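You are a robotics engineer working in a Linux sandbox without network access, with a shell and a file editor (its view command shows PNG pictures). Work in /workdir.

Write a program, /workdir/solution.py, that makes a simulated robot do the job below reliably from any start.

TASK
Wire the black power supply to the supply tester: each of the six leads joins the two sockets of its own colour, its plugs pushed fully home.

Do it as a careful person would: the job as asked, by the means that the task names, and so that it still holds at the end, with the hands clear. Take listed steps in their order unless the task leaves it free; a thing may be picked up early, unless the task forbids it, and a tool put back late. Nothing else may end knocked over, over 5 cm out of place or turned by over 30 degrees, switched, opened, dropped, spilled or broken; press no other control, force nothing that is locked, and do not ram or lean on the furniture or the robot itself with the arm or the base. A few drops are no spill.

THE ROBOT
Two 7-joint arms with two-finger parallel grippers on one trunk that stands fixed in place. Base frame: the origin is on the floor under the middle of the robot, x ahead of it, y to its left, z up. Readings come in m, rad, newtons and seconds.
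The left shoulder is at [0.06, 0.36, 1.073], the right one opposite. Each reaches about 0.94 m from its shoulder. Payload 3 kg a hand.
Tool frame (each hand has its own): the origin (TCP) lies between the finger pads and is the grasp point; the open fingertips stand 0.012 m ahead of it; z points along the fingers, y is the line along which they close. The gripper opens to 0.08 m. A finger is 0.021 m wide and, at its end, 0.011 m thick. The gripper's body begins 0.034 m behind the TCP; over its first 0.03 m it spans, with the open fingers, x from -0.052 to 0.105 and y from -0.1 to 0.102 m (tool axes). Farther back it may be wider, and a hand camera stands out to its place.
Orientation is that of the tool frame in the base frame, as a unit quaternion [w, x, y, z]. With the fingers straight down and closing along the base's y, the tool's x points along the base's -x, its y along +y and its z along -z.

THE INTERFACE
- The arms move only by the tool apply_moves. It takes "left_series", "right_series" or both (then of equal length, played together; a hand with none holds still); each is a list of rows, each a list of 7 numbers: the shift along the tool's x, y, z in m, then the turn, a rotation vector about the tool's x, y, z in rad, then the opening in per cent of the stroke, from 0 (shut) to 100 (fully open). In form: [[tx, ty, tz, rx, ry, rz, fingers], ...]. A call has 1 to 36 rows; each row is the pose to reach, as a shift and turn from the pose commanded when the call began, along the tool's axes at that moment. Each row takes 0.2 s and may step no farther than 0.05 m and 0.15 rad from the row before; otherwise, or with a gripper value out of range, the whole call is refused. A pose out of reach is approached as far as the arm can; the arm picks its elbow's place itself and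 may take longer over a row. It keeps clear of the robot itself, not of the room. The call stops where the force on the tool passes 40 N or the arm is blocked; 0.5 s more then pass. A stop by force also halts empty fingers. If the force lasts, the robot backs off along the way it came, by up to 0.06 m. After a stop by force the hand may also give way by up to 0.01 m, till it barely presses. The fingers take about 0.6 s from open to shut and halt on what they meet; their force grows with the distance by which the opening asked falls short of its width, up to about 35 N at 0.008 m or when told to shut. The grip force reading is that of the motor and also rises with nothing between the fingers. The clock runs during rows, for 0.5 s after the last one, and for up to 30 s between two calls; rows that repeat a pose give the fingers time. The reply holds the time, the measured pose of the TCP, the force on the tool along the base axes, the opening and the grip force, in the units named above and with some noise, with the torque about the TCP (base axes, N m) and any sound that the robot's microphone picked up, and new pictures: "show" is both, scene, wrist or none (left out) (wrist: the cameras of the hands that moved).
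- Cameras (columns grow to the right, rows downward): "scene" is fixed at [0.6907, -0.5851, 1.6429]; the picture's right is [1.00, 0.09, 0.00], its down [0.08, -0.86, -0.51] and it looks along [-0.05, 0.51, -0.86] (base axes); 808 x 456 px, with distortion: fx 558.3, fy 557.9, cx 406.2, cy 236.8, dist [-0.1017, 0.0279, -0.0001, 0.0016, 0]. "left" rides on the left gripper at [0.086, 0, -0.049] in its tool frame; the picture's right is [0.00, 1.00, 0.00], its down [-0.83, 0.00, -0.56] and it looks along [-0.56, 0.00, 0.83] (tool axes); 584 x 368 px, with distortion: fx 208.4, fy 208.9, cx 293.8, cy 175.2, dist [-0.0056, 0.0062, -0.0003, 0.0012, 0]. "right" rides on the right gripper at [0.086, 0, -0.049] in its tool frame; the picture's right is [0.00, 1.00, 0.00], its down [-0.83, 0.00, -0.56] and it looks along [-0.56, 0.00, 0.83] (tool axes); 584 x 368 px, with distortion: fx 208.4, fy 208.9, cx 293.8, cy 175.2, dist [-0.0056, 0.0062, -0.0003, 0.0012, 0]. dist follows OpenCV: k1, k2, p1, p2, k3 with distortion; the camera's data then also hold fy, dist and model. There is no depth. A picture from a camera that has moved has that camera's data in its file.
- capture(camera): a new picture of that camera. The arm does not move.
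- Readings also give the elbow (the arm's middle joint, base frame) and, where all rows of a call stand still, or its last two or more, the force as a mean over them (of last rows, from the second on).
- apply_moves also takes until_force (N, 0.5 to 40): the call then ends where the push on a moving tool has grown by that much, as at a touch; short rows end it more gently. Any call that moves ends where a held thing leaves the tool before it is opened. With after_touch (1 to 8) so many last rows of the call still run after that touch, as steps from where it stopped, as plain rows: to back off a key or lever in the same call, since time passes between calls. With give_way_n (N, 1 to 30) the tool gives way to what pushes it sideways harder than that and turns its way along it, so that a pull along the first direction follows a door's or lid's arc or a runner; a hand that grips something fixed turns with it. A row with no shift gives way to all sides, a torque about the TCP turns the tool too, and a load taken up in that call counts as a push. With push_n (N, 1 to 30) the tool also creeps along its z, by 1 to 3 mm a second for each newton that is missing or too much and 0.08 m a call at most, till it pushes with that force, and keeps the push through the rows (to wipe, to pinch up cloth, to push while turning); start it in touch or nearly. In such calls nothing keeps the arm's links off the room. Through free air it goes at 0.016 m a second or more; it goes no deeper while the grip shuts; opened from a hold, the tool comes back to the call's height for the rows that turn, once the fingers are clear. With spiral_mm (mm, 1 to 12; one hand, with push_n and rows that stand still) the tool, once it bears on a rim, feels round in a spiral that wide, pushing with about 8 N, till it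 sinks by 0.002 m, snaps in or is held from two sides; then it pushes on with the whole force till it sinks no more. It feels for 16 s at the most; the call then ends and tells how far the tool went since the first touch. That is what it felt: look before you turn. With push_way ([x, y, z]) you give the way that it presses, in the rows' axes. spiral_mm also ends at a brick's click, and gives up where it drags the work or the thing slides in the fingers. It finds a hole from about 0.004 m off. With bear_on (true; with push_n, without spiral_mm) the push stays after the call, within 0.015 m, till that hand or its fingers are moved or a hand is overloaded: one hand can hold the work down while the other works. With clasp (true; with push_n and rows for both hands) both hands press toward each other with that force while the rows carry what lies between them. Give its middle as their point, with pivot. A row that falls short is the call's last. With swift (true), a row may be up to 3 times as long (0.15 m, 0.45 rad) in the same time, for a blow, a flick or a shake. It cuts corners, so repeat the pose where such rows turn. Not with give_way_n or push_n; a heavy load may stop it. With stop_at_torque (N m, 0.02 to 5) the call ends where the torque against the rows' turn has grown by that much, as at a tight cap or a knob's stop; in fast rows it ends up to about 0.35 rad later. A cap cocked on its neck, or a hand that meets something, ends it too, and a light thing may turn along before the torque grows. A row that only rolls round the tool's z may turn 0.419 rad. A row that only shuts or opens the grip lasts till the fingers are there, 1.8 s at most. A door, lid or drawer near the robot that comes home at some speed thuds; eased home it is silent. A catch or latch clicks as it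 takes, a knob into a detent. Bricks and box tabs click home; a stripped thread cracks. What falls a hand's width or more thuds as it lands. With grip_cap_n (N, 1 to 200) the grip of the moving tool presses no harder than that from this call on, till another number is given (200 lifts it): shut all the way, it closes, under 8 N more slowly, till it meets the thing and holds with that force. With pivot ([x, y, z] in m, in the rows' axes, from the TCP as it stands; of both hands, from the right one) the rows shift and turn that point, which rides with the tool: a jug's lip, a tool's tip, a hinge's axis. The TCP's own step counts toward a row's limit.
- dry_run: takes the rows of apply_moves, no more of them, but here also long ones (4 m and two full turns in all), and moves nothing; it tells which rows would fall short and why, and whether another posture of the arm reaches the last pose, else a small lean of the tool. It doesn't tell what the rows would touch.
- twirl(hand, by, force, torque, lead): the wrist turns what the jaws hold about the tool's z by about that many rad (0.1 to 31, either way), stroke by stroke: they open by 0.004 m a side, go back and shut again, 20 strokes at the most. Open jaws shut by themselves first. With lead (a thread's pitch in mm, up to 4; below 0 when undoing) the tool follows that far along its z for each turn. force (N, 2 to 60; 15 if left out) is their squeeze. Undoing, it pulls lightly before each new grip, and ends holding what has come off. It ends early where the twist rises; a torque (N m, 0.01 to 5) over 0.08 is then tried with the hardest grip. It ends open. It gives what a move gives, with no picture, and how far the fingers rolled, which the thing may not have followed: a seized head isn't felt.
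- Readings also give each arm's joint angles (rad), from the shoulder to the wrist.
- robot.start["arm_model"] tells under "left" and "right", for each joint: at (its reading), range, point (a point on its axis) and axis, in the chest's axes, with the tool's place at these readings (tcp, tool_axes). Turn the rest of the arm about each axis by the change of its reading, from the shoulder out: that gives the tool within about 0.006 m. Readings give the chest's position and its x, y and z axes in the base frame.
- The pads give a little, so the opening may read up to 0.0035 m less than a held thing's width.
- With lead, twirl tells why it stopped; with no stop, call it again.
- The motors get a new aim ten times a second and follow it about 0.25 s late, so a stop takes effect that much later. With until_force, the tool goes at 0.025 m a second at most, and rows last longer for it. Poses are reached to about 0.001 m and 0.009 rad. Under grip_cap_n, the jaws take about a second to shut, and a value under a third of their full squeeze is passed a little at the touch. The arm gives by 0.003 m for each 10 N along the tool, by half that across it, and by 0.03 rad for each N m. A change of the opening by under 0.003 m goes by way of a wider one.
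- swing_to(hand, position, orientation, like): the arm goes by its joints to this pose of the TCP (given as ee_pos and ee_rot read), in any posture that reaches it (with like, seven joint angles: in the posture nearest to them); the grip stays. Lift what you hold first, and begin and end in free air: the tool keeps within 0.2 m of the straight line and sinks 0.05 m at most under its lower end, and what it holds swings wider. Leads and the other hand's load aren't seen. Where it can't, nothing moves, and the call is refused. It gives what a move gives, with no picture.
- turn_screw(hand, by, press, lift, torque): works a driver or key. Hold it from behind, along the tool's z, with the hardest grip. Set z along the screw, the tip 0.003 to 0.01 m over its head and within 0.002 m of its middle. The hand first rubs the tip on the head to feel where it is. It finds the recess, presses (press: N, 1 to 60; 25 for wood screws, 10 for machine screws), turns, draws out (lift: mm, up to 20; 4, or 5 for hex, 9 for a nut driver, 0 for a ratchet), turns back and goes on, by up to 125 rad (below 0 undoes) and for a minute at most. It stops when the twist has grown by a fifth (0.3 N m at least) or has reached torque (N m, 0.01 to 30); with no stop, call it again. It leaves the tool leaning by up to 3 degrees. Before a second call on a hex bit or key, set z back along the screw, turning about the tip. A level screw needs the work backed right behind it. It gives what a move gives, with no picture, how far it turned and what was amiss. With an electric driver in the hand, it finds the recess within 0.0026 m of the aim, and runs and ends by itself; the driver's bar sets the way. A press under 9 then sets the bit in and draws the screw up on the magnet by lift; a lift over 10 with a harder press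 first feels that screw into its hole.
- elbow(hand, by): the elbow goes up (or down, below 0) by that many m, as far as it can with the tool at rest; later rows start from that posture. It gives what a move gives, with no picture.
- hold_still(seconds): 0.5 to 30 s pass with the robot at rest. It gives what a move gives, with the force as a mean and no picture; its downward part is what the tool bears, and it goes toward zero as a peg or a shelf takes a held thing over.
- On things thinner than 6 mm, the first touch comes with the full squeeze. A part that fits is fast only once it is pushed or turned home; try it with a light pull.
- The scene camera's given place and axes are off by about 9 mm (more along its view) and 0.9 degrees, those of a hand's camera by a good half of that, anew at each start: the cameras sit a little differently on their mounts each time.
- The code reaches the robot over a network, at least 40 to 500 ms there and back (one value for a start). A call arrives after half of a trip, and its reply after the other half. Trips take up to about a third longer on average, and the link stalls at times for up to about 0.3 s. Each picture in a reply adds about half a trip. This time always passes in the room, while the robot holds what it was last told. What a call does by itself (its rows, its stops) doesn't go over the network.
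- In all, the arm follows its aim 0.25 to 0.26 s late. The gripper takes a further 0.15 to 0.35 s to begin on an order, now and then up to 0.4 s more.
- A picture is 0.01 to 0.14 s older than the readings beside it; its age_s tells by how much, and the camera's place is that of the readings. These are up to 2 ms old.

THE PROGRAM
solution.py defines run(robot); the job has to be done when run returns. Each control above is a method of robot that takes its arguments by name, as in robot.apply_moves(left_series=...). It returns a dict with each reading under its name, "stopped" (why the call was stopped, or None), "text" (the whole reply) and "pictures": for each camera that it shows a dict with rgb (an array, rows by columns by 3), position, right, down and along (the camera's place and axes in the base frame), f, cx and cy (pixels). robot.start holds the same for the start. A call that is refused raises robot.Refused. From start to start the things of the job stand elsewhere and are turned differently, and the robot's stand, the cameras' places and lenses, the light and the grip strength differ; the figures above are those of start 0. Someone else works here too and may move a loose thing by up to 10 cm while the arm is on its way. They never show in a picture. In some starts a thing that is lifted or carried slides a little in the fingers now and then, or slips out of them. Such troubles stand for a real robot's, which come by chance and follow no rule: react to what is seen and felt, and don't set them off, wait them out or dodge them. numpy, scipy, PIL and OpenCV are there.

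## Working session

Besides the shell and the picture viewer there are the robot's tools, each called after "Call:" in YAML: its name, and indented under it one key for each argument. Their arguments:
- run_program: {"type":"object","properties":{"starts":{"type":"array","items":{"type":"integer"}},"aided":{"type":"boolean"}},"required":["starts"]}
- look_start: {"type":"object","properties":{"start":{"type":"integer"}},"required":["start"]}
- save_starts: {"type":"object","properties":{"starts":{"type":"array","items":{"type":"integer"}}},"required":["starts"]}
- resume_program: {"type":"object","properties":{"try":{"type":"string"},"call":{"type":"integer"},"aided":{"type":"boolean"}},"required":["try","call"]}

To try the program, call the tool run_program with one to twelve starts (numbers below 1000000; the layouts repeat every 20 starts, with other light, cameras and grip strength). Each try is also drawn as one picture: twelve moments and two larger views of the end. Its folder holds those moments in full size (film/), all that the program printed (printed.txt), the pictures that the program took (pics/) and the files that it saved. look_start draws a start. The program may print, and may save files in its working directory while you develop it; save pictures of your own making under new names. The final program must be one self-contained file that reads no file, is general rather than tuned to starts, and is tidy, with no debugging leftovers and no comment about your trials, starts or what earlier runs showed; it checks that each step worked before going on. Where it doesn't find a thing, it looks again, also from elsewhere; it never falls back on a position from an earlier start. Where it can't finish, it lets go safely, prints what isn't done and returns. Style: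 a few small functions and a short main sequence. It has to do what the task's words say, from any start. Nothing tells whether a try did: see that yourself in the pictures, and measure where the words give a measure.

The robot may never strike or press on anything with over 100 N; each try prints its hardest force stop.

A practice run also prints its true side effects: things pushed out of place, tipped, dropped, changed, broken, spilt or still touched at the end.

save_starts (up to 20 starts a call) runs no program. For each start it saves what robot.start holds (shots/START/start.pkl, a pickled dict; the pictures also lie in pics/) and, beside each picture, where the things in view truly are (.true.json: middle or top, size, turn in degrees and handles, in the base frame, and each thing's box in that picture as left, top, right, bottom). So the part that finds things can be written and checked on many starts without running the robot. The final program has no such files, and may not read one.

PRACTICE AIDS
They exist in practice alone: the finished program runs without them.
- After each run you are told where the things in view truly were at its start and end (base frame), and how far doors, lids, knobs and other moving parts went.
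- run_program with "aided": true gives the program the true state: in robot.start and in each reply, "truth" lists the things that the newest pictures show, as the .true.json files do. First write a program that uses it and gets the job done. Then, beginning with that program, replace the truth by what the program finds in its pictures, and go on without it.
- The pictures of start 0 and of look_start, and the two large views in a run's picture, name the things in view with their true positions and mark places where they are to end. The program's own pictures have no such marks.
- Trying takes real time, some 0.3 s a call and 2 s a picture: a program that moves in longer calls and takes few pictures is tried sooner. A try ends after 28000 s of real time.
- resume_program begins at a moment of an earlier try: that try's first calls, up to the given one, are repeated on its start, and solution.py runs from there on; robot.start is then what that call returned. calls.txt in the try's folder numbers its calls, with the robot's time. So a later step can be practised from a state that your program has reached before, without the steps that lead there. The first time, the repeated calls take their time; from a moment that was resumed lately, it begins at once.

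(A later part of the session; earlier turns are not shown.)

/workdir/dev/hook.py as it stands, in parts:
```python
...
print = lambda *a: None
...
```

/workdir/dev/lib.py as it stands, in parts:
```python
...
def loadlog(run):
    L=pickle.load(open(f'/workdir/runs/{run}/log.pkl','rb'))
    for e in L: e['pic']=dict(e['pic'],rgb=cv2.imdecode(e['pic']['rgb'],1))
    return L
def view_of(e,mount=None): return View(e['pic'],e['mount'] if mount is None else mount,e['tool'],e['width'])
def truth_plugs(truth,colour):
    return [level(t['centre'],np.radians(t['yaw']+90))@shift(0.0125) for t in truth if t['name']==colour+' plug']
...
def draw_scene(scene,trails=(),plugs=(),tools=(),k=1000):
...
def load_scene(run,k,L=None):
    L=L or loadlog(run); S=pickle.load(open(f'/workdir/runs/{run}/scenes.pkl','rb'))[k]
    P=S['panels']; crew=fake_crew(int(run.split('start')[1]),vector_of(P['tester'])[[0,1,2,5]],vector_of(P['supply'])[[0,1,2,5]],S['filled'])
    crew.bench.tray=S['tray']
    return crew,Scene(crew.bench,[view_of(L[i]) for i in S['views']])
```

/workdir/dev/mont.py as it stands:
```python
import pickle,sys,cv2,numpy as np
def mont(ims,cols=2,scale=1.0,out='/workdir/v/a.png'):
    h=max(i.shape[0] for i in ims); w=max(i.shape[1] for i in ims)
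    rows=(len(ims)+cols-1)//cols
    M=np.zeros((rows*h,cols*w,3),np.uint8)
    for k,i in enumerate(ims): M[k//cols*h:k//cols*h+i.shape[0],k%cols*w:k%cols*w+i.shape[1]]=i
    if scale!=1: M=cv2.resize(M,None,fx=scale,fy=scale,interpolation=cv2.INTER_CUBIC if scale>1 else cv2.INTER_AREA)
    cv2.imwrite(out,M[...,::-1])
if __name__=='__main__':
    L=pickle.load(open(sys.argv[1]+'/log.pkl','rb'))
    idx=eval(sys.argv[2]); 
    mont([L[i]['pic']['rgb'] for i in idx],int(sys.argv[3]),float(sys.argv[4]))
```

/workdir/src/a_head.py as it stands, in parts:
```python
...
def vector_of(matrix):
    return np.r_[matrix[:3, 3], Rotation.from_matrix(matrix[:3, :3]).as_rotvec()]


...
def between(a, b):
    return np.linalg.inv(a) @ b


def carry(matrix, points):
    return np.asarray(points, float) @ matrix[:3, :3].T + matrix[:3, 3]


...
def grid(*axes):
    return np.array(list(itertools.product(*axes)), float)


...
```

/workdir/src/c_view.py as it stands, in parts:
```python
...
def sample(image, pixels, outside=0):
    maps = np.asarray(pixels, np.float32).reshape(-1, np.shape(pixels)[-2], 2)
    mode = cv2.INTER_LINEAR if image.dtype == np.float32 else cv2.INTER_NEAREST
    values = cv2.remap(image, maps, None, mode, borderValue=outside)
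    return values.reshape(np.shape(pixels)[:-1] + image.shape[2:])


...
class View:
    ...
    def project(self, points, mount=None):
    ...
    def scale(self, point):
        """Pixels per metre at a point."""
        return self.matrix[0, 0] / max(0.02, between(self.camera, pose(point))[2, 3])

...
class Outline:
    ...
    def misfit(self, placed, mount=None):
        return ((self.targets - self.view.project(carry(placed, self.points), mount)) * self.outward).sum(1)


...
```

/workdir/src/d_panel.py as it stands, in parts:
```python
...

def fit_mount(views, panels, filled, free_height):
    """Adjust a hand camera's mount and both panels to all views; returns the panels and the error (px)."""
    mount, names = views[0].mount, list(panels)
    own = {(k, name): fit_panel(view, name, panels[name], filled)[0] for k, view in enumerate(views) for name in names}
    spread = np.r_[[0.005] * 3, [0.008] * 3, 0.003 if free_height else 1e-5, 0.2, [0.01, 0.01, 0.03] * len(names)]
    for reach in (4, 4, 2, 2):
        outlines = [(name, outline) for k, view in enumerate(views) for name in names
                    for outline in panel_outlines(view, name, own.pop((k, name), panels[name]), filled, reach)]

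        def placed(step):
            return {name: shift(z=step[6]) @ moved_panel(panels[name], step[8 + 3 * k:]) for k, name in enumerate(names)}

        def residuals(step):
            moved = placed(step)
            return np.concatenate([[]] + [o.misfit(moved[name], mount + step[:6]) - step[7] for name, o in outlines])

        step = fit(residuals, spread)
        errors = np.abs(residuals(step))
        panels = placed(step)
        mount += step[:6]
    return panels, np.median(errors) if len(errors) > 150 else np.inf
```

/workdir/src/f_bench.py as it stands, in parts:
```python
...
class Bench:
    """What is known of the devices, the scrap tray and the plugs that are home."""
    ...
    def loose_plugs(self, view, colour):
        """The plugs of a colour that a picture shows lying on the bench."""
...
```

View /workdir/v/a.png

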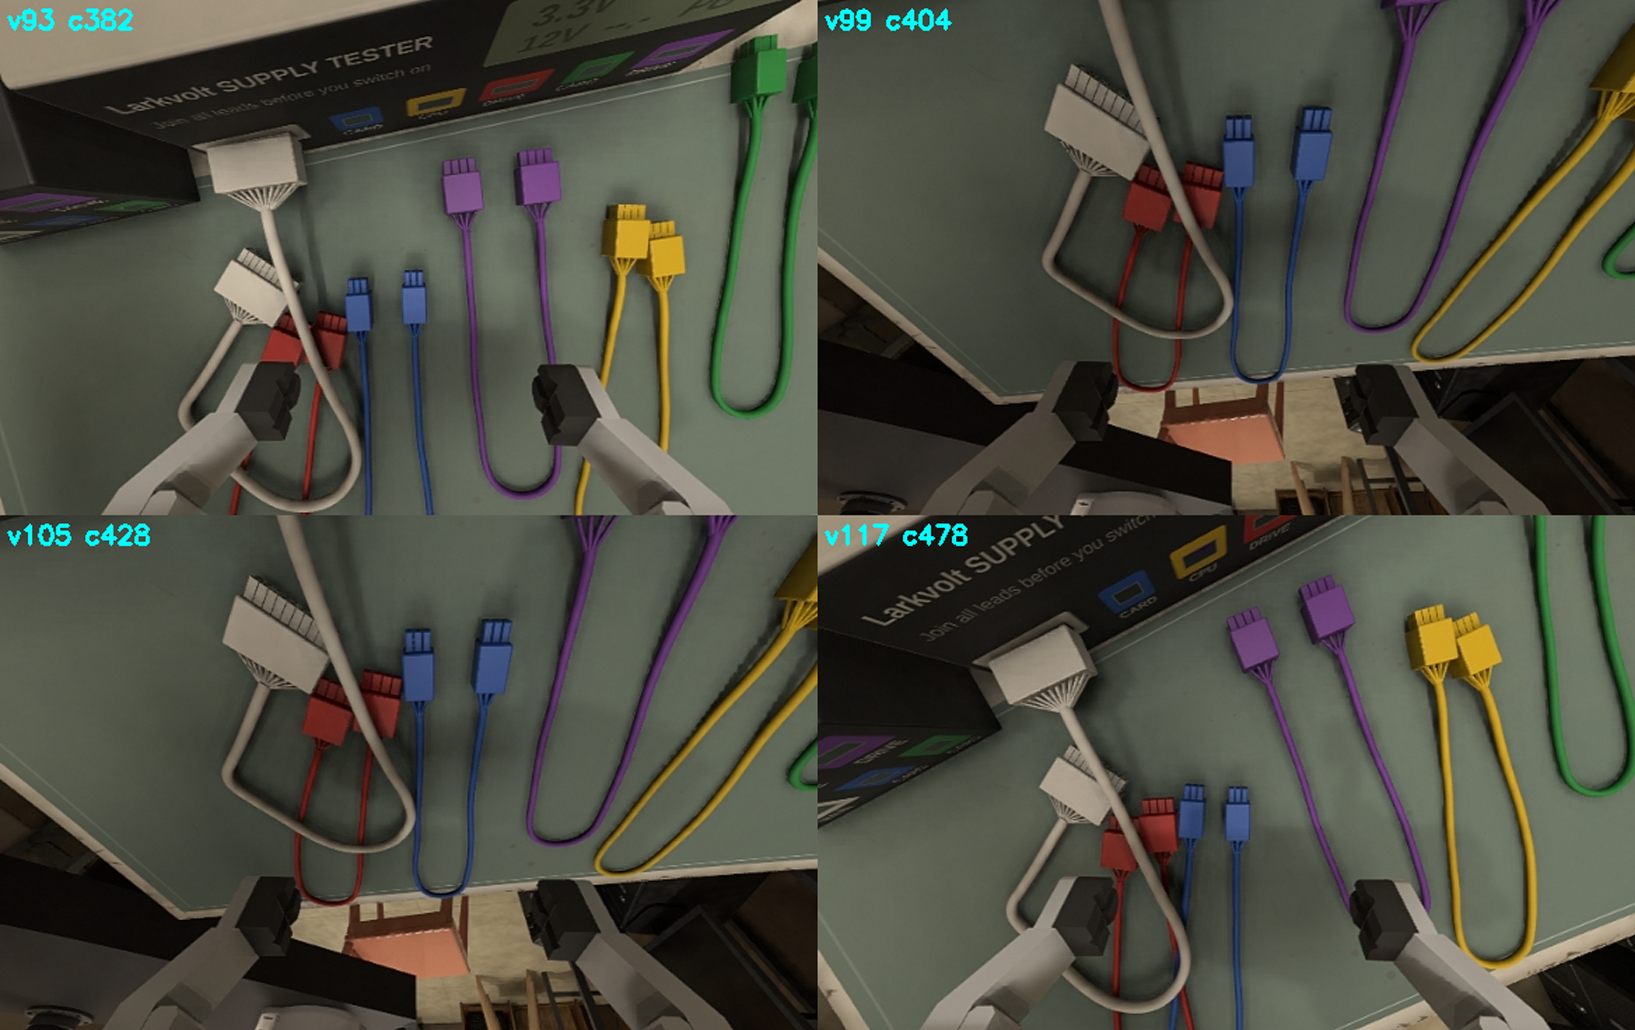

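```bash
cd /workdir/dev; cat t19.py; sed -n '250,292p' ../runs/010_start2/notes.txt | cut -c1-180; python3 - <<'E'
from mont import *
ims=[cv2.imread(f)[...,::-1] for f in ['../runs/010_start2/film/11_1293s.png']+sorted(__import__('glob').glob('../runs/010_start5/film/11*'))]
print([i.shape for i in ims])
mont(ims,2,1.0)
E
```

```text
from lib import *
import lib
lib.note=lambda *a: None
run=sys.argv[1]; crew,scene=load_scene(run,int(sys.argv[2])); bench=crew.bench; ims=[]
tr=[];pl=[];tl=[]
for c in sys.argv[3:] or COLOURS:
    if not bench.missing(c): continue
    ends=scene.ends(c); G=[plug_grips(scene,e) for e in ends]
    both=sum(not g and scene.covered(e)[:24].any() for e,g in zip(ends,G))==2
    for e,g in zip(ends,G):
        t=time.time()
        h=''
        if e.plug is not None:
            w=WIDTH[c]; x,y,_=seen_from(e.plug,scene.points).T
            wanted = scene.own(c) & (np.abs(y) < w / 2 + 0.005) & (-0.07 < x) & (x < NOSE + 0.005)
            h=[int(scene.hindrance(e.plug@grip_on(30),w+o,wanted)) for o in (.014,.01,.006)],round(bench.clearance(e.plug@grip_on(30),w+.006),3)
        p=None if g else next(haul_plans(crew,scene,e,both,[]),None)
        print(c,e.device,''.join('.#'[int(x)] for x in scene.covered(e)[:30]),h,[(a,round(float(b),3)) for a,b in g[:1]],p and (both,p[0],round(tip_height(bench,p[4][2]),2)),round(time.time()-t,1))
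        tr.append(e.trail)
        if p: pl.append((c,p[3])); tl+=[(p[1],p[2]),(p[4][-1],0.004)]
mont([draw_scene(scene,tr,pl,tl)[100:480,:760]],1,1.0,out=os.environ.get('OUT','/workdir/v/a.png'))
[380 793 v92] SCENE 12 8975
[380 793 v92] plug blue 0.8948 0.9663 [-0.099   0.0442  0.0072 -0.0513  0.0048 -0.1937] err [0.7 1.7 1.8] -1 tilt 90
[380 793 v92] plug blue 0.8905 0.9333 [-0.0973  0.0812  0.0074  0.07   -0.0511 -0.1412] err [0.5 2.1 2. ] -0 tilt 90
[380 793 v92]   solid 1.0
[380 793 v92]   solid 1.0
[380 793 v92] ENDS blue [('supply', True, [-0.088, 0.08], '................................'), ('tester', True, [-0.09, 0.043], '................................')]
[380 793 v92]   grips supply 30 0.0374 [159, 142, 102]
[380 793 v92]   grips supply 35 0.0447 [171, 154, 112]
[380 793 v92]   grips supply 40 0.049 [198, 181, 139]
[380 793 v92]   grips tester 30 0.0385 [0, 0, 0]
[380 793 v92]   grips tester 35 0.0451 [0, 0, 0]
[380 793 v92]   grips tester 40 0.0498 [0, 0, 0]
[381 798 v92] travel right False 0.0024 [ 0.7  0.6 -0.4  2.1  1.5  0.3  1.6]
[381 798 v92] PICK blue tester [-0.099   0.0442 -0.1937] 30 0.03
[382 799 v93] plug blue 0.9252 0.7895 [-0.0998  0.0448  0.0068 -0.0078 -0.0705 -0.1687] err [-0.   2.2  1.4] 0 tilt 90
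[382 799 v93] plug blue 0.8583 0.8152 [-0.0964  0.0811  0.007   0.069  -0.0836 -0.155 ] err [1.4 2.1 1.6] -1 tilt 90
[388 809 v93]    apply_moves None stopped in row 6 (right hand): the force on the tool changed by as much as was asked; the commanded pose now l []
[388 809 v93] pinch 0.03 [ 0.0068 -0.0001 -0.0112] 0.7701 [ 0.7 -1.   0.7]
[388 809 v93] SETBACK the fingers came down on something
[390 813 v93] travel right False 0.0014 [ 0.9  0.2 -0.4  2.3  1.1  0.2  1.9]
[400 824 v98] SURVEY 0.1183 0.1 1.0 right
[400 824 v98] track supply 0 [ 0. -0.  0.]
[400 824 v98] track tester 0 [0. 0. 0.]
[400 824 v98] SCENE 13 8831
[400 824 v98] plug blue 0.881 0.9451 [-0.0984  0.0445  0.0072 -0.0481  0.0165 -0.1968] err [1.3 2.1 1.8] -2 tilt 90
[400 824 v98] plug blue 0.874 0.8427 [-0.0964  0.081   0.0073 -0.0533 -0.0006 -0.1684] err [0.9 1.3 1.9] -2 tilt 90
[400 824 v98]   solid 1.0
[400 824 v98]   solid 1.0
[400 824 v98] ENDS blue [('supply', True, [-0.087, 0.08], '................................'), ('tester', True, [-0.09, 0.043], '................................')]
[400 824 v98]   grips supply 30 0.036 [140, 129, 110]
[400 824 v98]   grips supply 35 0.0434 [148, 137, 118]
[400 824 v98]   grips supply 40 0.0487 [169, 158, 139]
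[400 824 v98]   grips tester 30 0.0378 [0, 0, 0]
[400 824 v98]   grips tester 35 0.0451 [0, 0, 0]
[400 824 v98]   grips tester 40 0.0491 [0, 0, 0]
[400 824 v98]   plan 0.1123 8
[403 840 v98] travel right True 0.0023 [-0.2  0.5  0.5  2.1 -0.4  0.6 -3.2]
[403 840 v98] HAUL blue supply False 8 [-0.151  0.09   0.011 -0.161] to [-0.084  0.264  0.175] pull 0.005 lift 0.06
[410 851 v99]    apply_moves None stopped in row 4 (right hand): the force on the tool changed by as much as was asked; the commanded pose now l []
[410 851 v99] pinch 0.018 [ 0.0003  0.0007 -0.0184] 0.7705 [-0.2  0.2  2.2]
[410 851 v99] SETBACK the fingers came down on something
[414 863 v99] travel right True 0.0012 [ 0.6  0.3 -0.3  2.2  1.   0.4  1.8]
[424 874 v104] SURVEY -0.0161 0.0 1.0 right
[(400, 640, 3), (400, 640, 3)]
```

```bash
cd /workdir; for r in 0 2 5; do echo "== $r"; dev/s 010_start$r 110; done
```

```text
== 0

s0 v12] PICK white tester [-.066 .271 -.174] 30 .059
s0 v13] SETBACK the fingers came down on something
s1 v23] PICK white supply [-.053 .338 -.195] 30 .059 OK [ .011 .002 .000
s2 v30] HAUL white tester False 18 [-.139 .243 .012 -.158] to [-.156 .264 -.524] pull .005 lift .02
s2 v31] SETBACK the fingers came down on something
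s3 v36] HAUL white tester False 11 [-.083 .237 .014 .317] to [-.24 .06 -1.047] pull .032 lift .04
s3 v37] apply_moves thud None []
s4 v42] HAUL white tester False 18 [-.237 .222 .013 -1.496] to [-.192 .264 -.873] pull .005 lift .02
s5 v48] SETBACK the white lead offers no hold
s6 v53] SETBACK the white lead offers no hold
s7 v58] SETBACK the white lead offers no hold
s8 v63] SETBACK the white lead offers no hold
s8 > LIMIT_T or sum('SETBACK' in l for l in NOTES) > LIMIT_S: raise RuntimeError('dev limit')
s8 v63] cpu 72.602
== 2

s0 v12] PICK white tester [-.080 .255 .078] 30 .059
s0 v14] pushed False [-.006 -.000 .000 OK [-.000 -.000 .000
s1 v25] PICK white supply [-.055 .254 .454] 35 .059
s1 v27] pushed False [.015 .001 .000
s1 v27] SETBACK stop row 1 (right hand): the force on the tool changed by as much as was asked; the commanded 
s2 v32] HAUL white supply False 7 [-.089 .284 .028 .25 ] to [-.096 .312 .349] pull .005 lift .02
s2 v33] apply_moves thud None []
s3 v38] HAUL white supply False 14 [-.124 .24 .014 .464] to [-.12 .276 -.698] pull .005 lift .02
s4 v44] HAUL white supply False 14 [-.125 .218 .012 -.618] to [-.156 .264 -.873] pull .005 lift .02
s4 v45] apply_moves thud None []
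s5 v50] HAUL white supply False 11 [-.112 .189 .012 -.636] to [-.084 .216 -.349] pull .005 lift .02
s6 v56] HAUL white supply False 9 [-.124 .203 .013 -.694] to [-.132 .312 .524] pull .005 lift .02
s7 v62] HAUL white supply False 14 [-.144 .222 .013 -.543] to [-.156 .228 -.698] pull .005 lift .02
s7 v63] apply_moves thud None []
s8 v68] HAUL white supply False 8 [-.104 .174 .014 -.744] to [-.168 .312 .698] pull .005 lift .02
s9 v74] HAUL white supply False 14 [-.139 .206 .012 -.597] to [-.192 .276 -. ] pull .005 lift .02
s10 v80] HAUL white supply False 12 [-.123 .182 .012 -1.025] to [-.096 .312 .698] pull .005 lift .02
s10 v81] apply_moves thud None []
s11 v86] HAUL white supply False 18 [-.172 .223 .012 .546] to [-.084 .216 -.349] pull .005 lift .02
s12 v92] PICK blue tester [-.099 .044 -.193] 30 .03
s12 v93] SETBACK the fingers came down on something
s13 v98] HAUL blue supply False 8 [-.151 .09 .011 -.161] to [-.084 .264 .175] pull .005 lift .06
s13 v99] SETBACK the fingers came down on something
s14 v104] HAUL blue supply False 8 [-.151 .09 .011 -.17 ] to [-.108 .288 .524] pull .005 lift .04
s14 v105] SETBACK the fingers came down on something
s15 v110] HAUL blue supply False 28 [-.307 .113 .012 .515] to [-.132 .048 -.698] pull .005 lift .02
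s16 v116] PICK blue tester [-.129 .055 -.467 ] 30 .026
s16 v117] SETBACK the fingers came down on something
s17 v122] HAUL blue supply False 28 [-.298 .191 .012 .506] to [-.192 .06 -1.047] pull .005 lift .02
s18 v128] HAUL blue supply False 28 [-.298 .249 .012 -.038] to [-.24 .072 -1.396] pull .005 lift .02
s19 v134] HAUL blue supply False 18 [-.229 .222 .012 1.656] to [-.192 .264 -.698] pull .005 lift .02
s20 v140] HAUL blue tester False 8 [-.28 .212 .014 1.922] to [-.216 .096 -.524] pull .005 lift .02
s21 v146] PICK blue tester [-.220 .103 -.656] 30 .03 OK [-.001 -.001 .000
s22 v153] HAUL blue supply False 14 [-.227 .139 .012 1.475] to [-.24 .132 1.047] pull .005 lift .02
s22 v154] SETBACK the fingers came down on something
s22 > LIMIT_T or sum('SETBACK' in l for l in NOTES) > LIMIT_S: raise RuntimeError('dev limit')
s22 v154] cpu 158.905
== 5

s0 v12] PICK white tester [-.051 .248 -.142] 30 .059 OK [-.000 -.000 .000
s1 v19] PICK white supply [-.07 .270 .606] 30 .059 OK [-.000 .000 .000
s2 v29] PICK blue tester [-.048 .054 .147] 40 .03 OK [-.000 -.000 .000
s3 v36] HAUL blue supply False 14 [-.115 .097 .012 .124] to [-.156 .096 . ] pull .005 lift .02
s3 v37] SETBACK the fingers came down on something
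s4 v42] HAUL blue supply False 10 [-.088 .098 .014 -.341] to [-.072 .24 .349] pull .056 lift .04
s4 v43] SETBACK the fingers came down on something
s5 v48] HAUL blue supply False 22 [-.177 .087 .014 .222] to [-.132 .072 .698] pull .005 lift .02
s6 v54] PICK blue supply [-.130 .117 1.106] 30 .03 OK [-. -.001 -.000
s7 v61] HAUL green supply False 7 [-.143 -.195 .011 .163] to [-.12 -.18 -.524] pull .005 lift .02
s8 v67] PICK green supply [-.102 -.159 .002] 30 .03 OK [-.001 -.001 .000
s9 v74] HAUL green tester False 7 [-.156 -.087 .016 -1.542] to [-.156 -.168 -1.047] pull .005 lift .02
s10 v80] PICK green tester [-.174 -.125 -1.536] 35 .026 OK [-.002 -.000 .000
s11 v87] PICK yellow supply [-.072 -.095 -.378] 30 .026 OK [-.001 -.001 -.001
s12 v94] SETBACK the yellow lead offers no hold
s13 v99] HAUL yellow tester False 16 [-.153 .083 .011 -1.064] to [-.216 .024 -1.047] pull .005 lift .04
s13 v100] SETBACK the fingers came down on something
s14 v105] HAUL yellow tester False 14 [-.146 .071 .012 1.58 ] to [-.168 -.036 -1.047] pull .005 lift .02
s14 v106] SETBACK the fingers came down on something
s15 v111] HAUL yellow tester False 16 [-.152 .082 .012 -1.108] to [-.204 -.012 -1.222] pull .005 lift .02
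s15 v112] SETBACK the fingers came down on something
s15 > LIMIT_T or sum('SETBACK' in l for l in NOTES) > LIMIT_S: raise RuntimeError('dev limit')
s15 v112] cpu 124.752
```

```bash
cd /workdir/dev; cat sc.py; for r in 0 2 5 9; do echo == $r; grep "\] mount" ../runs/010_start$r/notes.txt | cut -c1-130; awk '/travel/{s=$5} /\] plug .*err/{print s, $0}' ../runs/010_start$r/notes.txt | python3 -c "
import sys,re,numpy as np,collections
D=collections.defaultdict(list)
for l in sys.stdin:
    m=re.search(r'err \[([^\]]*)\]',l); e=np.array(m.group(1).split(),float)
    if np.abs(e).max()<6: D[l.split()[0]].append(e)
for k,v in D.items(): print(k,len(v),np.median(v,0),np.std(v,0).round(1))
"; done; python3 sc.py 010_start5 "[12,13]" yellow
```

```text
from lib import *
import lib
lib.note=lambda *a: None
run=sys.argv[1]; L=loadlog(run); ims=[]
for k in eval(sys.argv[2]):
    crew,scene=load_scene(run,k,L)
    trails=[];plugs=[]
    for c in sys.argv[3:]:
        try: ends=scene.ends(c)
        except Setback: ends=[]
        trails+=[e.trail for e in ends]; plugs+=[(c,e.plug) for e in ends if e.plug is not None]
    a=draw_scene(scene,trails,plugs)[60:,:720]
    v=scene.views
    b=np.vstack([v[2].picture['rgb'],np.hstack([cv2.resize(v[j].picture['rgb'],(292,184),interpolation=cv2.INTER_AREA) for j in (1,4)])])[:550]
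    im=np.hstack([a,b]); cv2.putText(im,'s%d v%d'%(k,pickle.load(open(f'/workdir/runs/{run}/scenes.pkl','rb'))[k]['views'][0]),(5,20),0,0.6,(0,255,255),2); ims.append(im)
mont(ims,1,1.0)
== 0
[18 44 v7] mount right 5 [ 0.0053  0.0059 -0.0096  0.0028 -0.0087 -0.007 ] 0.1651 [array([ 0.7865, -0.075 ,  0.74  ,  0.81  ]), ar
[55 143 v18] mount left 5 [ 0.0009  0.0056 -0.0062  0.0085  0.005   0.0124] 0.1959 [array([ 0.7853, -0.0744,  0.74  ,  0.8114]), a
right 5 [ 1.4 -0.6 -0.3] [0.6 0.5 0.3]
left 6 [ 0.95 -0.25 -0.05] [0.8 0.3 0.3]
== 2
[14 21 v7] mount left 5 [-0.0006 -0.0055 -0.0044  0.0037 -0.0062  0.0016] 0.186 [array([ 0.7815, -0.1377,  0.7416,  0.7832]), arra
[69 158 v20] mount right 5 [ 0.0001 -0.008  -0.0007 -0.013  -0.0163 -0.0027] 0.1977 [array([ 0.7814, -0.1358,  0.7416,  0.7802]), 
left 4 [0.1  1.05 1.45] [0.8 0.6 0.6]
right 37 [0.3 2.  0.9] [1.2 0.7 0.5]
== 5
[14 24 v7] mount left 5 [-0.004   0.0015 -0.0056  0.0015 -0.005   0.0018] 0.1717 [array([ 0.701 , -0.1426,  0.7405,  0.7176]), arr
[82 183 v24] mount right 3 [ 0.0026 -0.0041 -0.0043 -0.0039  0.0116 -0.0012] 0.1782 [array([ 0.7001, -0.1414,  0.7405,  0.721 ]), 
left 9 [-0.4  0.6 -0.1] [0.6 1.3 0.5]
right 12 [-0.45  1.5   0.5 ] [1.  0.8 0.4]
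== 9
[14 23 v7] mount left 5 [ 0.0067 -0.0038  0.0002 -0.007  -0.0014  0.005 ] 0.1763 [array([ 0.7846, -0.0734,  0.7408,  0.771 ]), arr
[144 284 v38] mount right 5 [ 0.      0.0011  0.002  -0.0008 -0.0075  0.002 ] 0.2133 [array([ 0.7834, -0.0723,  0.7408,  0.7741]),
left 10 [-0.3   0.45  0.7 ] [0.8 0.4 0.9]
right 48 [-0.4   1.15  0.9 ] [0.9 0.8 0.5]
```

View /workdir/v/a.png

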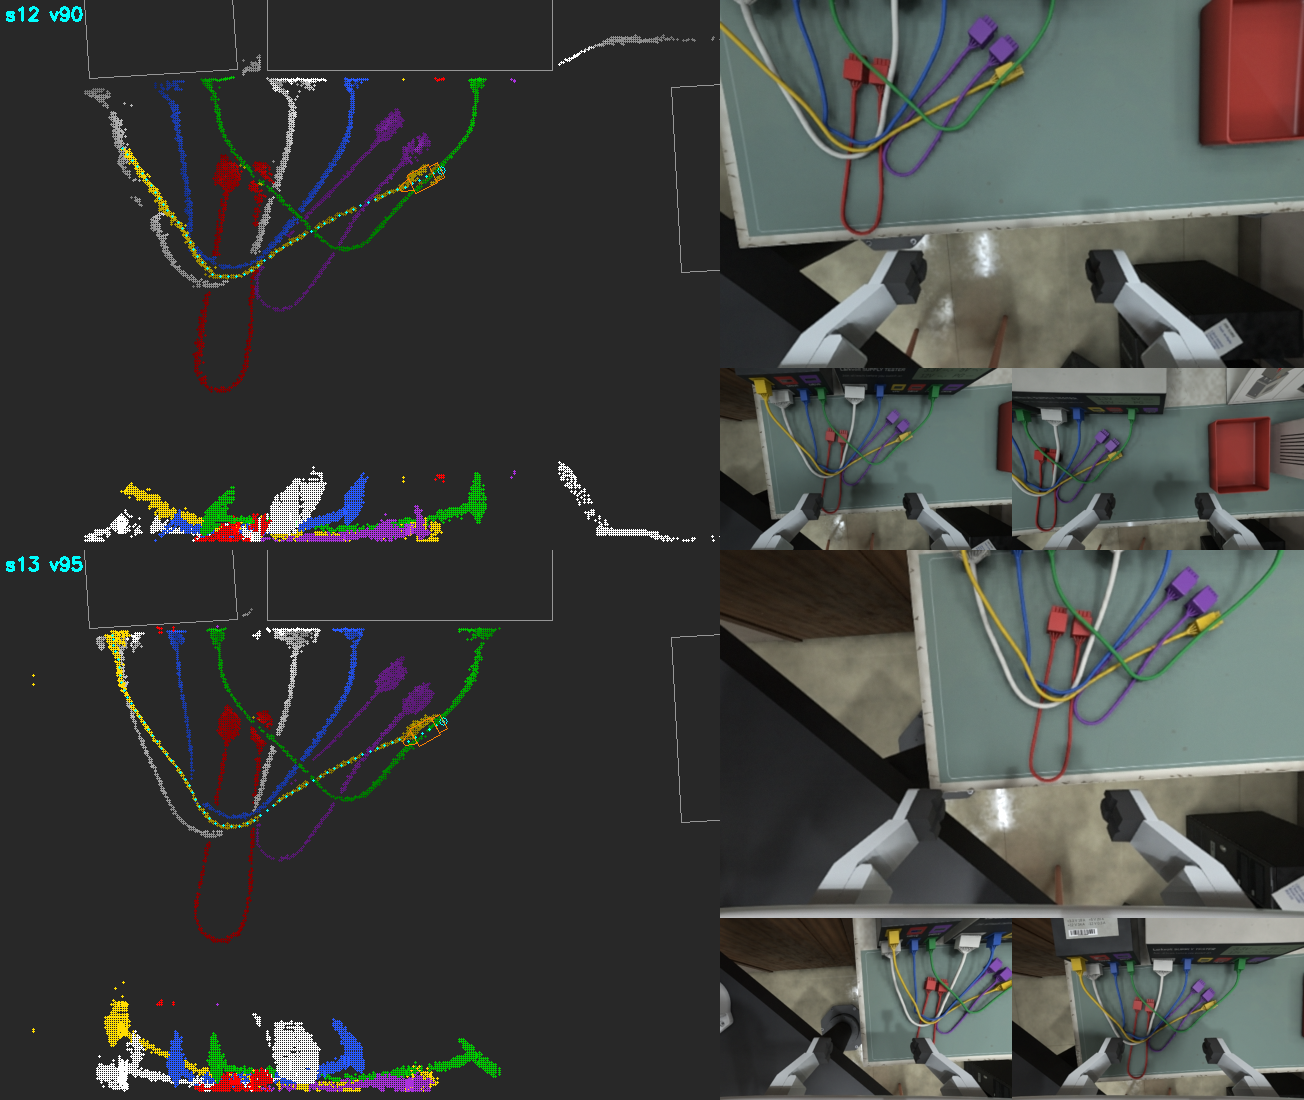

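```bash
cd /workdir; dev/s 010_start9 110; cd dev; python3 - <<'E'
from lib import *
import lib
lib.note=lambda *a: None
L=loadlog('010_start9'); S=pickle.load(open('/workdir/runs/010_start9/scenes.pkl','rb')); ims=[]
for k in (0,9,11,13,14,15,17,19,20,22,24,26,28,29):
    if k>=len(S): break
    crew,scene=load_scene('010_start9',k,L)
    a=draw_scene(scene)[110:450,50:700].copy(); cv2.putText(a,'s%d'%k,(5,330),0,0.8,(0,255,255),2); ims.append(a)
mont(ims,3,0.8)
E
```

```text
s0 v12] PICK white tester [-.071 .274 .130] 30 .059 OK [-.000 -.000 .000
s1 v19] PICK white supply [-.093 .280 .716] 30 .059
s1 v21] pushed False [-.001 -.000 .000
s1 v21] SETBACK stop row 1 (left hand): the force on the tool changed by as much as was asked; the commanded p
s2 v26] HAUL white supply False 14 [-.111 .281 .028 .418] to [-.12 .3 -.349] pull .005 lift .02
s2 v27] hauled False [-.4 -.2 -1.3] .005
s3 v32] HAUL white supply False 16 [-.128 .272 .02 .476] to [-.156 .288 .175] pull .005 lift .02
s3 v33] hauled False [-.1 -.2 -1.1] .005
s4 v43] HAUL white supply False 7 [-.089 .283 .028 .387] to [-.096 .312 .349] pull .005 lift .02
s4 v44] hauled False [-1.1 -2. .2] .006
s5 v49] HAUL white supply False 18 [-.149 .254 .013 .575] to [-.18 .312 .698] pull .005 lift .02
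s6 v55] PICK white supply [-.172 .286 1.090] 30 .059
s6 v57] pushed False [ .024 .000 .001
s6 v57] SETBACK stop row 1 (right hand): the force on the tool changed by as much as was asked; the commanded 
s7 v62] HAUL white supply False 18 [-.167 .253 .02 .565] to [-.132 .312 .349] pull .005 lift .02
s8 v68] PICK white supply [-.104 .254 .511] 30 .059
s8 v70] pushed False [ .015 .000 .000 OK [ .007 -.000 .000
s9 v76] PICK blue tester [-.091 .078 .182] 30 .03 OK [-.001 -.001 .000
s10 v83] HAUL blue supply False 14 [-.132 .107 .012 .487] to [-.144 .096 .175] pull .005 lift .02
s11 v89] HAUL blue supply False 7 [-.194 .112 .013 .832] to [-.24 .288 .873] pull .005 lift .04
s12 v95] PICK blue supply [-.281 .292 1.787] 30 .03 OK [ .001 -.001 .000
s13 v102] PICK green supply [-.116 -.168 -.401] 30 .03 OK [-.001 -.001 .000
s14 v109] PICK green tester [-.17 -.114 -1.525] 30 .03 OK [-.001 -.001 -.004
s15 v116] HAUL yellow supply False 11 [-.11 -.055 .012 -.148] to [-.096 -.18 -.698] pull .064 lift .02
s16 v122] HAUL yellow supply False 7 [-.13 -.148 .011 -.743] to [-.072 -.12 -. ] pull .005 lift .02
s16 v123] SETBACK the fingers came down on something
s17 v128] HAUL yellow supply False 9 [-.141 -.138 .012 -.7 ] to [-.072 -.156 -.524] pull .005 lift .02
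s18 v134] HAUL yellow supply False 7 [-.112 -.132 .012 -.52 ] to [-.096 -.096 -.175] pull .005 lift .02
s19 v140] PICK yellow supply [-.093 -.092 -.153] 30 .034 OK [-.001 -.001 .000
s20 v147] PICK yellow tester [-.173 -.024 -1.571] 30 .034 OK [-.001 -.001 .000
s21 v154] HAUL purple supply True 26 [-.25 .047 .014 .299] to [-.204 -.012 1.222] pull .005 lift .02
s22 v160] PICK purple supply [-.182 -.013 1.033] 30 .037 OK [ .002 -.000 -.000
s23 v167] HAUL purple tester False 22 [-.183 .105 .012 -.931] to [-.156 -.048 -1.047] pull .005 lift .02
s24 v173] PICK purple tester [-.179 .002 -1.443] 30 .037 OK [-.002 -.001 .000
s25 v180] HAUL red tester True 26 [-.315 .14 .014 -.157] to [-.24 .096 1.396] pull .005 lift .02
s26 v186] PICK red supply [-.186 .118 1.133] 35 .037 OK [ .000 -.001 .000
s27 v193] HAUL red tester False 18 [-.22 .239 .014 1.876] to [-.24 .18 -1.222] pull .005 lift .02
s27 v194] SETBACK the fingers came down on something
s28 v199] HAUL red tester False 20 [-.223 .256 .012 -1.225] to [-.24 .132 -1.396] pull .005 lift .02
s29 v205] PICK red tester [-.297 .185 -2.224] 30 .037 OK [ .000 -.001 .000
s29 > LIMIT_T or sum('SETBACK' in l for l in NOTES) > LIMIT_S: raise RuntimeError('dev limit')
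s29 v207] cpu 196.248
```

View /workdir/v/a.png

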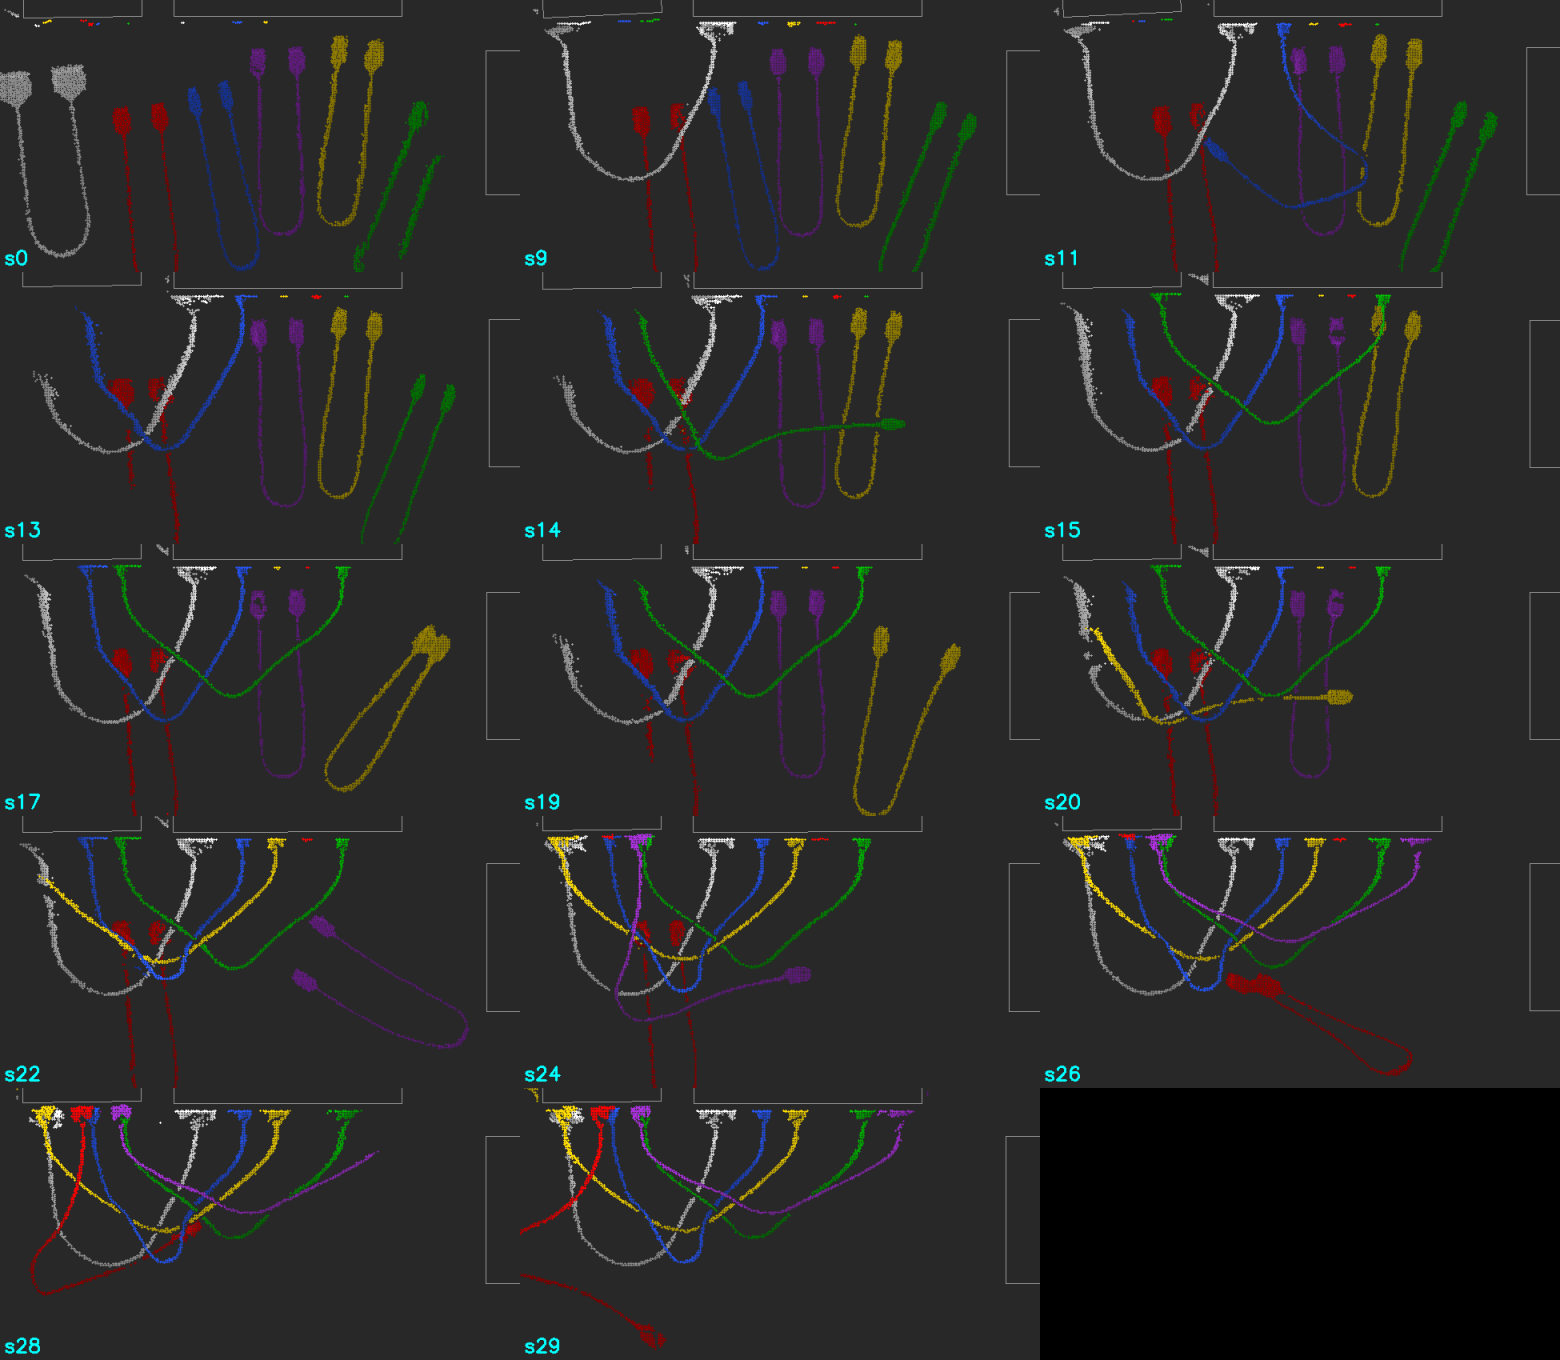

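```bash
cd /workdir; for r in 0 2 5 9; do echo == $r; awk '/travel/{s=$5} /\] hold|\] pushed/{$1="";$2="";print s, $0}' runs/010_start$r/notes.txt | sed 's/  */ /g' | cut -c1-140 | head -14; done; grep -h "track" runs/010_start2/notes.txt | awk '{print $5,$6}' | tr '\n' ';' | cut -c1-900
```

```text
== 0
left v25] hold 0.6829 [ 0.5 -1. 0.3] [-0.2 -8.3 -1.3] err [-1.3 0.1 0.6] 2 tilt 93
left v25] pushed True [ 0.0116 0.0023 0.0003 0.0055 0.0287 -0.0137] [-0.1 0.3 0. ]
== 2
left v14] hold 0.7778 [0.6 0.6 1.1] [ 0.3 -10.1 -0.9] err [-0.6 0.1 1.9] 1 tilt 94
left v14] pushed False [-0.0067 -0.0009 0.0001 0.0358 0.0145 0.0247] [-2.6 0.4 -0.5]
left v15] hold 0.8295 [0.4 0.9 0.3] [ 0.1 -7.2 -1.2] err [-0.7 0.4 1.7] 1 tilt 92
left v15] pushed True [-0.0007 -0.0002 0.0008 0.0376 0.014 0.0585] [-1.6 0.8 0.1]
right v27] hold 0.7841 [0.1 1.2 0.2] [ 0.5 -4.6 0.1] err [ 1.3 -0.4 -0.3] -1 tilt 84
right v27] pushed False [0.0154 0.0014 0.0009 0.0007 0.0354 0.0007] [-1.8 -1.5 -0.6]
right v148] hold 0.7547 [ 0.6 1.5 -1.7] [-0.1 -0.5 0.9] err [ 0.7 -0.1 1.6] -0 tilt 92
right v148] pushed True [-0.001 -0.0013 0.0002 0.0038 0.0132 -0.0052] [ 0. -0.3 -0.9]
== 5
left v14] hold 0.7556 [-0.7 0.6 0.2] [-0.7 -9. -0.9] err [-1.3 -0.4 0.7] 0 tilt 92
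left v14] pushed True [-0.0007 -0.0005 0.0005 0.0017 0.0201 -0.0017] [ 0.2 -0.3 0.2]
left v21] hold 0.7701 [-0.5 0.7 -0.8] [ 0.1 -12.5 0.5] err [-1.4 -0.7 0.7] -1 tilt 90
left v21] pushed True [-0.0002 0.0002 0.0008 -0.0022 0.0204 -0.0086] [-0.3 -1. -0.3]
right v31] hold 0.8136 [ 0.1 0.6 -2.4] [-0.3 -4.1 0.3] err [-0.6 0.1 -0.9] 0 tilt 82
right v31] pushed True [-0.0007 -0.0009 0.0007 -0.0012 0.0241 -0.0059] [0.2 0.8 0.4]
right v56] hold 0.9 [-0.5 1.3 -2.8] [-0. -1.2 0.8] err [-0.6 -0.4 0.5] -0 tilt 95
right v56] pushed True [-0. -0.0019 -0.0003 0.0016 0.0231 -0.0081] [0.1 0.2 0.5]
right v69] hold 0.7586 [ 0.4 1.1 -3.1] [ 0.1 -0.2 0.6]
right v69] pushed True [-0.0017 -0.0016 0.0005 -0.0034 0.024 -0.0001] [-2.3 -1.8 -0.3]
right v82] hold 0.7455 [-0.2 1. -5.4] [-0.1 -3.2 0.7]
right v82] pushed True [-0.0028 -0.0007 0.0008 0.0021 0.0253 -0.0036] [-0.7 -0.8 -1.7]
right v89] hold 0.8448 [ 0.1 0.9 -0.8] [-0. -5.6 -0. ] err [-1.1 -0. -0. ] 0 tilt 96
right v89] pushed True [-0.0012 -0.0012 -0.0014 -0.0012 0.0216 -0.0042] [-0.8 0.6 -0.1]
== 9
left v14] hold 0.6854 [-0.1 0. -0.7] [ 0.6 -7. -0.5] err [-0.9 -0.1 0.9] 0 tilt 92
left v14] pushed True [-0.0008 -0.0001 0.0004 -0.0004 0.0223 -0.0012] [-0.9 -0.2 0.5]
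left v21] hold 0.7381 [-1.3 0.3 -0.3] [ 0.8 -7.4 -0.1] err [-0.3 -0.3 0. ] -1 tilt 87
left v21] pushed False [-0.0011 -0.0006 0.0006 0.0012 0.0289 -0.0017] [ 2.7 0. -1.6]
right v57] hold 0.7831 [-2.1 1.4 -0.4] [ 0.2 -8.6 0.2] err [1. 0. 1.4] 0 tilt 89
right v57] pushed False [ 0.0243 0.0001 0.0011 0.0027 0.0278 -0.0343] [ 1. 0.5 -0.8]
right v70] hold 0.7765 [-1.3 1.3 -0.3] [ 0.3 -9.2 -0.6] err [0. 0.3 0.9] -0 tilt 89
right v70] pushed False [ 0.0153 0.0007 0.0008 0.0077 0.0291 -0.0087] [-0.3 0.1 -1.1]
right v71] hold 0.7558 [-0.3 1.1 0.1] [ 0.2 -7.3 -0.2] err [-0.1 -0.1 0.9] -0 tilt 89
right v71] pushed True [ 0.0076 -0.0007 0.0003 0.0048 0.0295 -0.0127] [-1.6 -1. 0.2]
right v78] hold 0.7636 [ 0.9 1.3 -1.8] [-0.1 -0.2 1.4] err [-0.8 -0.2 1. ] -1 tilt 92
right v78] pushed True [-0.0012 -0.0017 0.0002 0.0018 0.0188 0.0002] [-0.7 -1.6 -0.3]
right v97] hold 0.8077 [-1.9 1.3 -1.6] [ 0. -0.6 1.3] err [ 1.6 -0.1 0.8] -1 tilt 91
right v97] pushed True [ 0.0014 -0.0018 0.0005 0.0046 0.0181 0.0003] [ 0.4 -0.2 -0.8]
supply 56;tester 0;tester 86;tester 88;supply 0;tester 0;supply 96;supply 0;tester 0;supply 0;tester 0;supply 0;tester 0;supply 0;tester 0;supply 0;tester 0;supply 0;tester 0;supply 0;tester 0;supply 0;tester 0;supply 0;tester 0;supply 0;tester 0;supply 0;tester 0;supply 0;tester 0;supply 0;tester 0;supply 0;tester 0;supply 0;tester 0;supply 0;tester 0;supply 0;tester 0;supply 0;tester 0;supply 0;tester 0;supply 0;tester 0;tester 85;supply 0;tester 0;
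```

```bash
cd /workdir; cp -r src src_010; python3 - <<'E'
import re
p='src/d_panel.py'; s=open(p).read()
s=s.replace('''def fit_mount(views, panels, filled, free_height):
    """Adjust a hand camera's mount and both panels to all views; returns the panels and the error (px)."""
    mount, names = views[0].mount, list(panels)
''','''def midway(views):
    """Points in the plane between the open fingers, and the columns halfway between their black pads."""
    view, brightest = views[0], np.max([view.rgb.mean(2) for view in views], 0)
    points = carry(view.tool, grid((0,), (0,), np.linspace(-0.004, 0.008, 24)))
    middles, half = view.project(points), 0.5 * view.width * view.scale(points[12])
    steps = np.arange(0.6 * half, 1.3 * half, 0.2)
    left, right = (steps[np.argmax(sample(brightest, middles[:, None] + np.outer(side * steps, (1, 0))) < 0.5, 1)]
                   for side in (-1, 1))
    found = np.minimum(left, right) > steps[0]
    return points[found], (middles[:, 0] + (right - left) / 2)[found]


def fit_mount(views, panels, filled, free_height):
    """Adjust a hand camera's mount and both panels to all views; returns the panels and the error (px)."""
    mount, names = views[0].mount, list(panels)
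    middles, columns = midway(views)
''')
s=s.replace('''            return np.concatenate([[]] + [o.misfit(moved[name], mount + step[:6]) - step[7] for name, o in outlines])
''','''            fingers = views[0].project(middles, mount + step[:6])[:, 0] - columns
            return np.concatenate([fingers] + [o.misfit(moved[name], mount + step[:6]) - step[7] for name, o in outlines])
''')
open(p,'w').write(s)
E
cat > dev/t20.py <<'E'
from lib import *
import lib
lib.note=lambda *a: None
orig=midway
for run in sys.argv[1:]:
    L=loadlog(run); S=pickle.load(open(f'/workdir/runs/{run}/scenes.pkl','rb'))
    cal=[i for i,e in enumerate(L) if 'calibrate' in e['tag']]
    groups=np.split(cal,np.flatnonzero(np.diff(cal)>1)+1)
    for g in groups:
        sc=[s for s in S if s['views'][0]>g[-1]][0]; prev=[s for s in S if s['views'][0]<g[0]]
        filled=prev[-1]['filled'] if prev else set()
        out=[]
        for use in (0,1):
            lib.midway=orig if use else (lambda v:(np.zeros((0,3)),np.zeros(0)))
            m=np.zeros(6); views=[view_of(L[i],m) for i in g]
            P=dict((prev[-1] if prev else sc)['panels'])
            if use: p,c=orig(views); d=c-views[0].project(p)[:,0]
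            panels,err=lib.fit_mount(views,P,filled,not prev)
            b=Bench(panels['tester']); b.panels=panels; E=[]
            for e in L:
                if 'pick' in e['tag'] and e['mount'] is L[g[0]]['mount'] and len(E)<12:
                    v=view_of(e,m)
                    for col in ('blue','purple','yellow','green'):
                        T=truth_plugs(e['truth'] or [],col)
                        for pl in b.loose_plugs(v,col):
                            x=min((vector_of(between(t,pl))[:3] for t in T),key=np.linalg.norm,default=None)
                            if x is not None and np.abs(x).max()<.005: E.append(x*1000)
            out.append((np.median(E,0).round(1)[:2] if E else None, round(panels['tester'][2,3],4), round(err,3)))
        print(run,len(g),len(d),d.std().round(2),out,len(E))
E
cd dev; python3 t20.py 010_start0 010_start2 010_start5 010_start9
```

```text
010_start0 5 11 1.81 [(array([ 1.5, -1.1]), np.float64(0.74), np.float64(0.166)), (array([ 1.3, -1.3]), np.float64(0.7401), np.float64(0.177))] 3
010_start0 5 18 0.43 [(array([ 0.6, -0.1]), np.float64(0.74), np.float64(0.205)), (array([ 0.3, -0.3]), np.float64(0.74), np.float64(0.201))] 2
010_start2 5 24 0.1 [(None, np.float64(0.7599), np.float64(0.418)), (None, np.float64(0.7594), np.float64(0.361))] 0
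010_start2 5 24 0.6 [(array([1.5, 1.7]), np.float64(0.7416), np.float64(0.199)), (array([1.7, 1.3]), np.float64(0.7416), np.float64(0.229))] 12
010_start5 5 24 0.19 [(array([-1.2,  0.3]), np.float64(0.7405), np.float64(0.17)), (array([-1.1,  0.2]), np.float64(0.7405), np.float64(0.165))] 3
010_start5 3 24 0.27 [(array([-0.2,  1.5]), np.float64(0.7405), np.float64(0.18)), (array([-0.2,  0.9]), np.float64(0.7405), np.float64(0.176))] 13
010_start9 5 24 0.25 [(array([ 0.2, -0.1]), np.float64(0.7408), np.float64(0.178)), (array([-0.1,  0.4]), np.float64(0.7408), np.float64(0.203))] 3
010_start9 5 24 0.12 [(array([-0.2,  1.1]), np.float64(0.7408), np.float64(0.212)), (array([-0.1,  0.8]), np.float64(0.7408), np.float64(0.224))] 12
```

```bash
cd /workdir/dev; cat > t21.py <<'E'
from lib import *
import lib
lib.note=lambda *a: None
ims=[]
for run in sys.argv[1:]:
    L=loadlog(run)
    cal=[i for i,e in enumerate(L) if 'calibrate' in e['tag']]
    for g in np.split(cal,np.flatnonzero(np.diff(cal)>1)+1):
        views=[view_of(L[i]) for i in g]
        p,c=midway(views); d=c-views[0].project(p)[:,0]
        print(run,len(d),np.median(d).round(2),d.std().round(2), views[0].project(p[[0,-1]]).round(0).tolist(), views[0].width)
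        b=np.max([v.rgb.mean(2) for v in views],0)
        im=np.uint8(np.clip(b*160,0,255))[235:335,170:420]
        ims.append(np.dstack([im]*3))
mont(ims,2,2.5)
E
python3 t21.py 010_start0 010_start2 010_start5 010_start9
```

```text
010_start0 24 3.0 0.41 [[282.0, 267.0], [283.0, 245.0]] 0.0802
010_start0 24 0.9 0.46 [[292.0, 270.0], [292.0, 247.0]] 0.08
010_start2 24 -1.85 0.18 [[298.0, 294.0], [298.0, 268.0]] 0.0801
010_start2 24 -3.55 0.54 [[300.0, 303.0], [300.0, 275.0]] 0.08
010_start5 24 -0.6 0.12 [[304.0, 277.0], [303.0, 253.0]] 0.0798
010_start5 24 -2.1 0.22 [[288.0, 290.0], [288.0, 264.0]] 0.08
010_start9 24 2.2 0.28 [[279.0, 294.0], [280.0, 267.0]] 0.0798
010_start9 24 -2.1 0.14 [[299.0, 284.0], [298.0, 257.0]] 0.08
```

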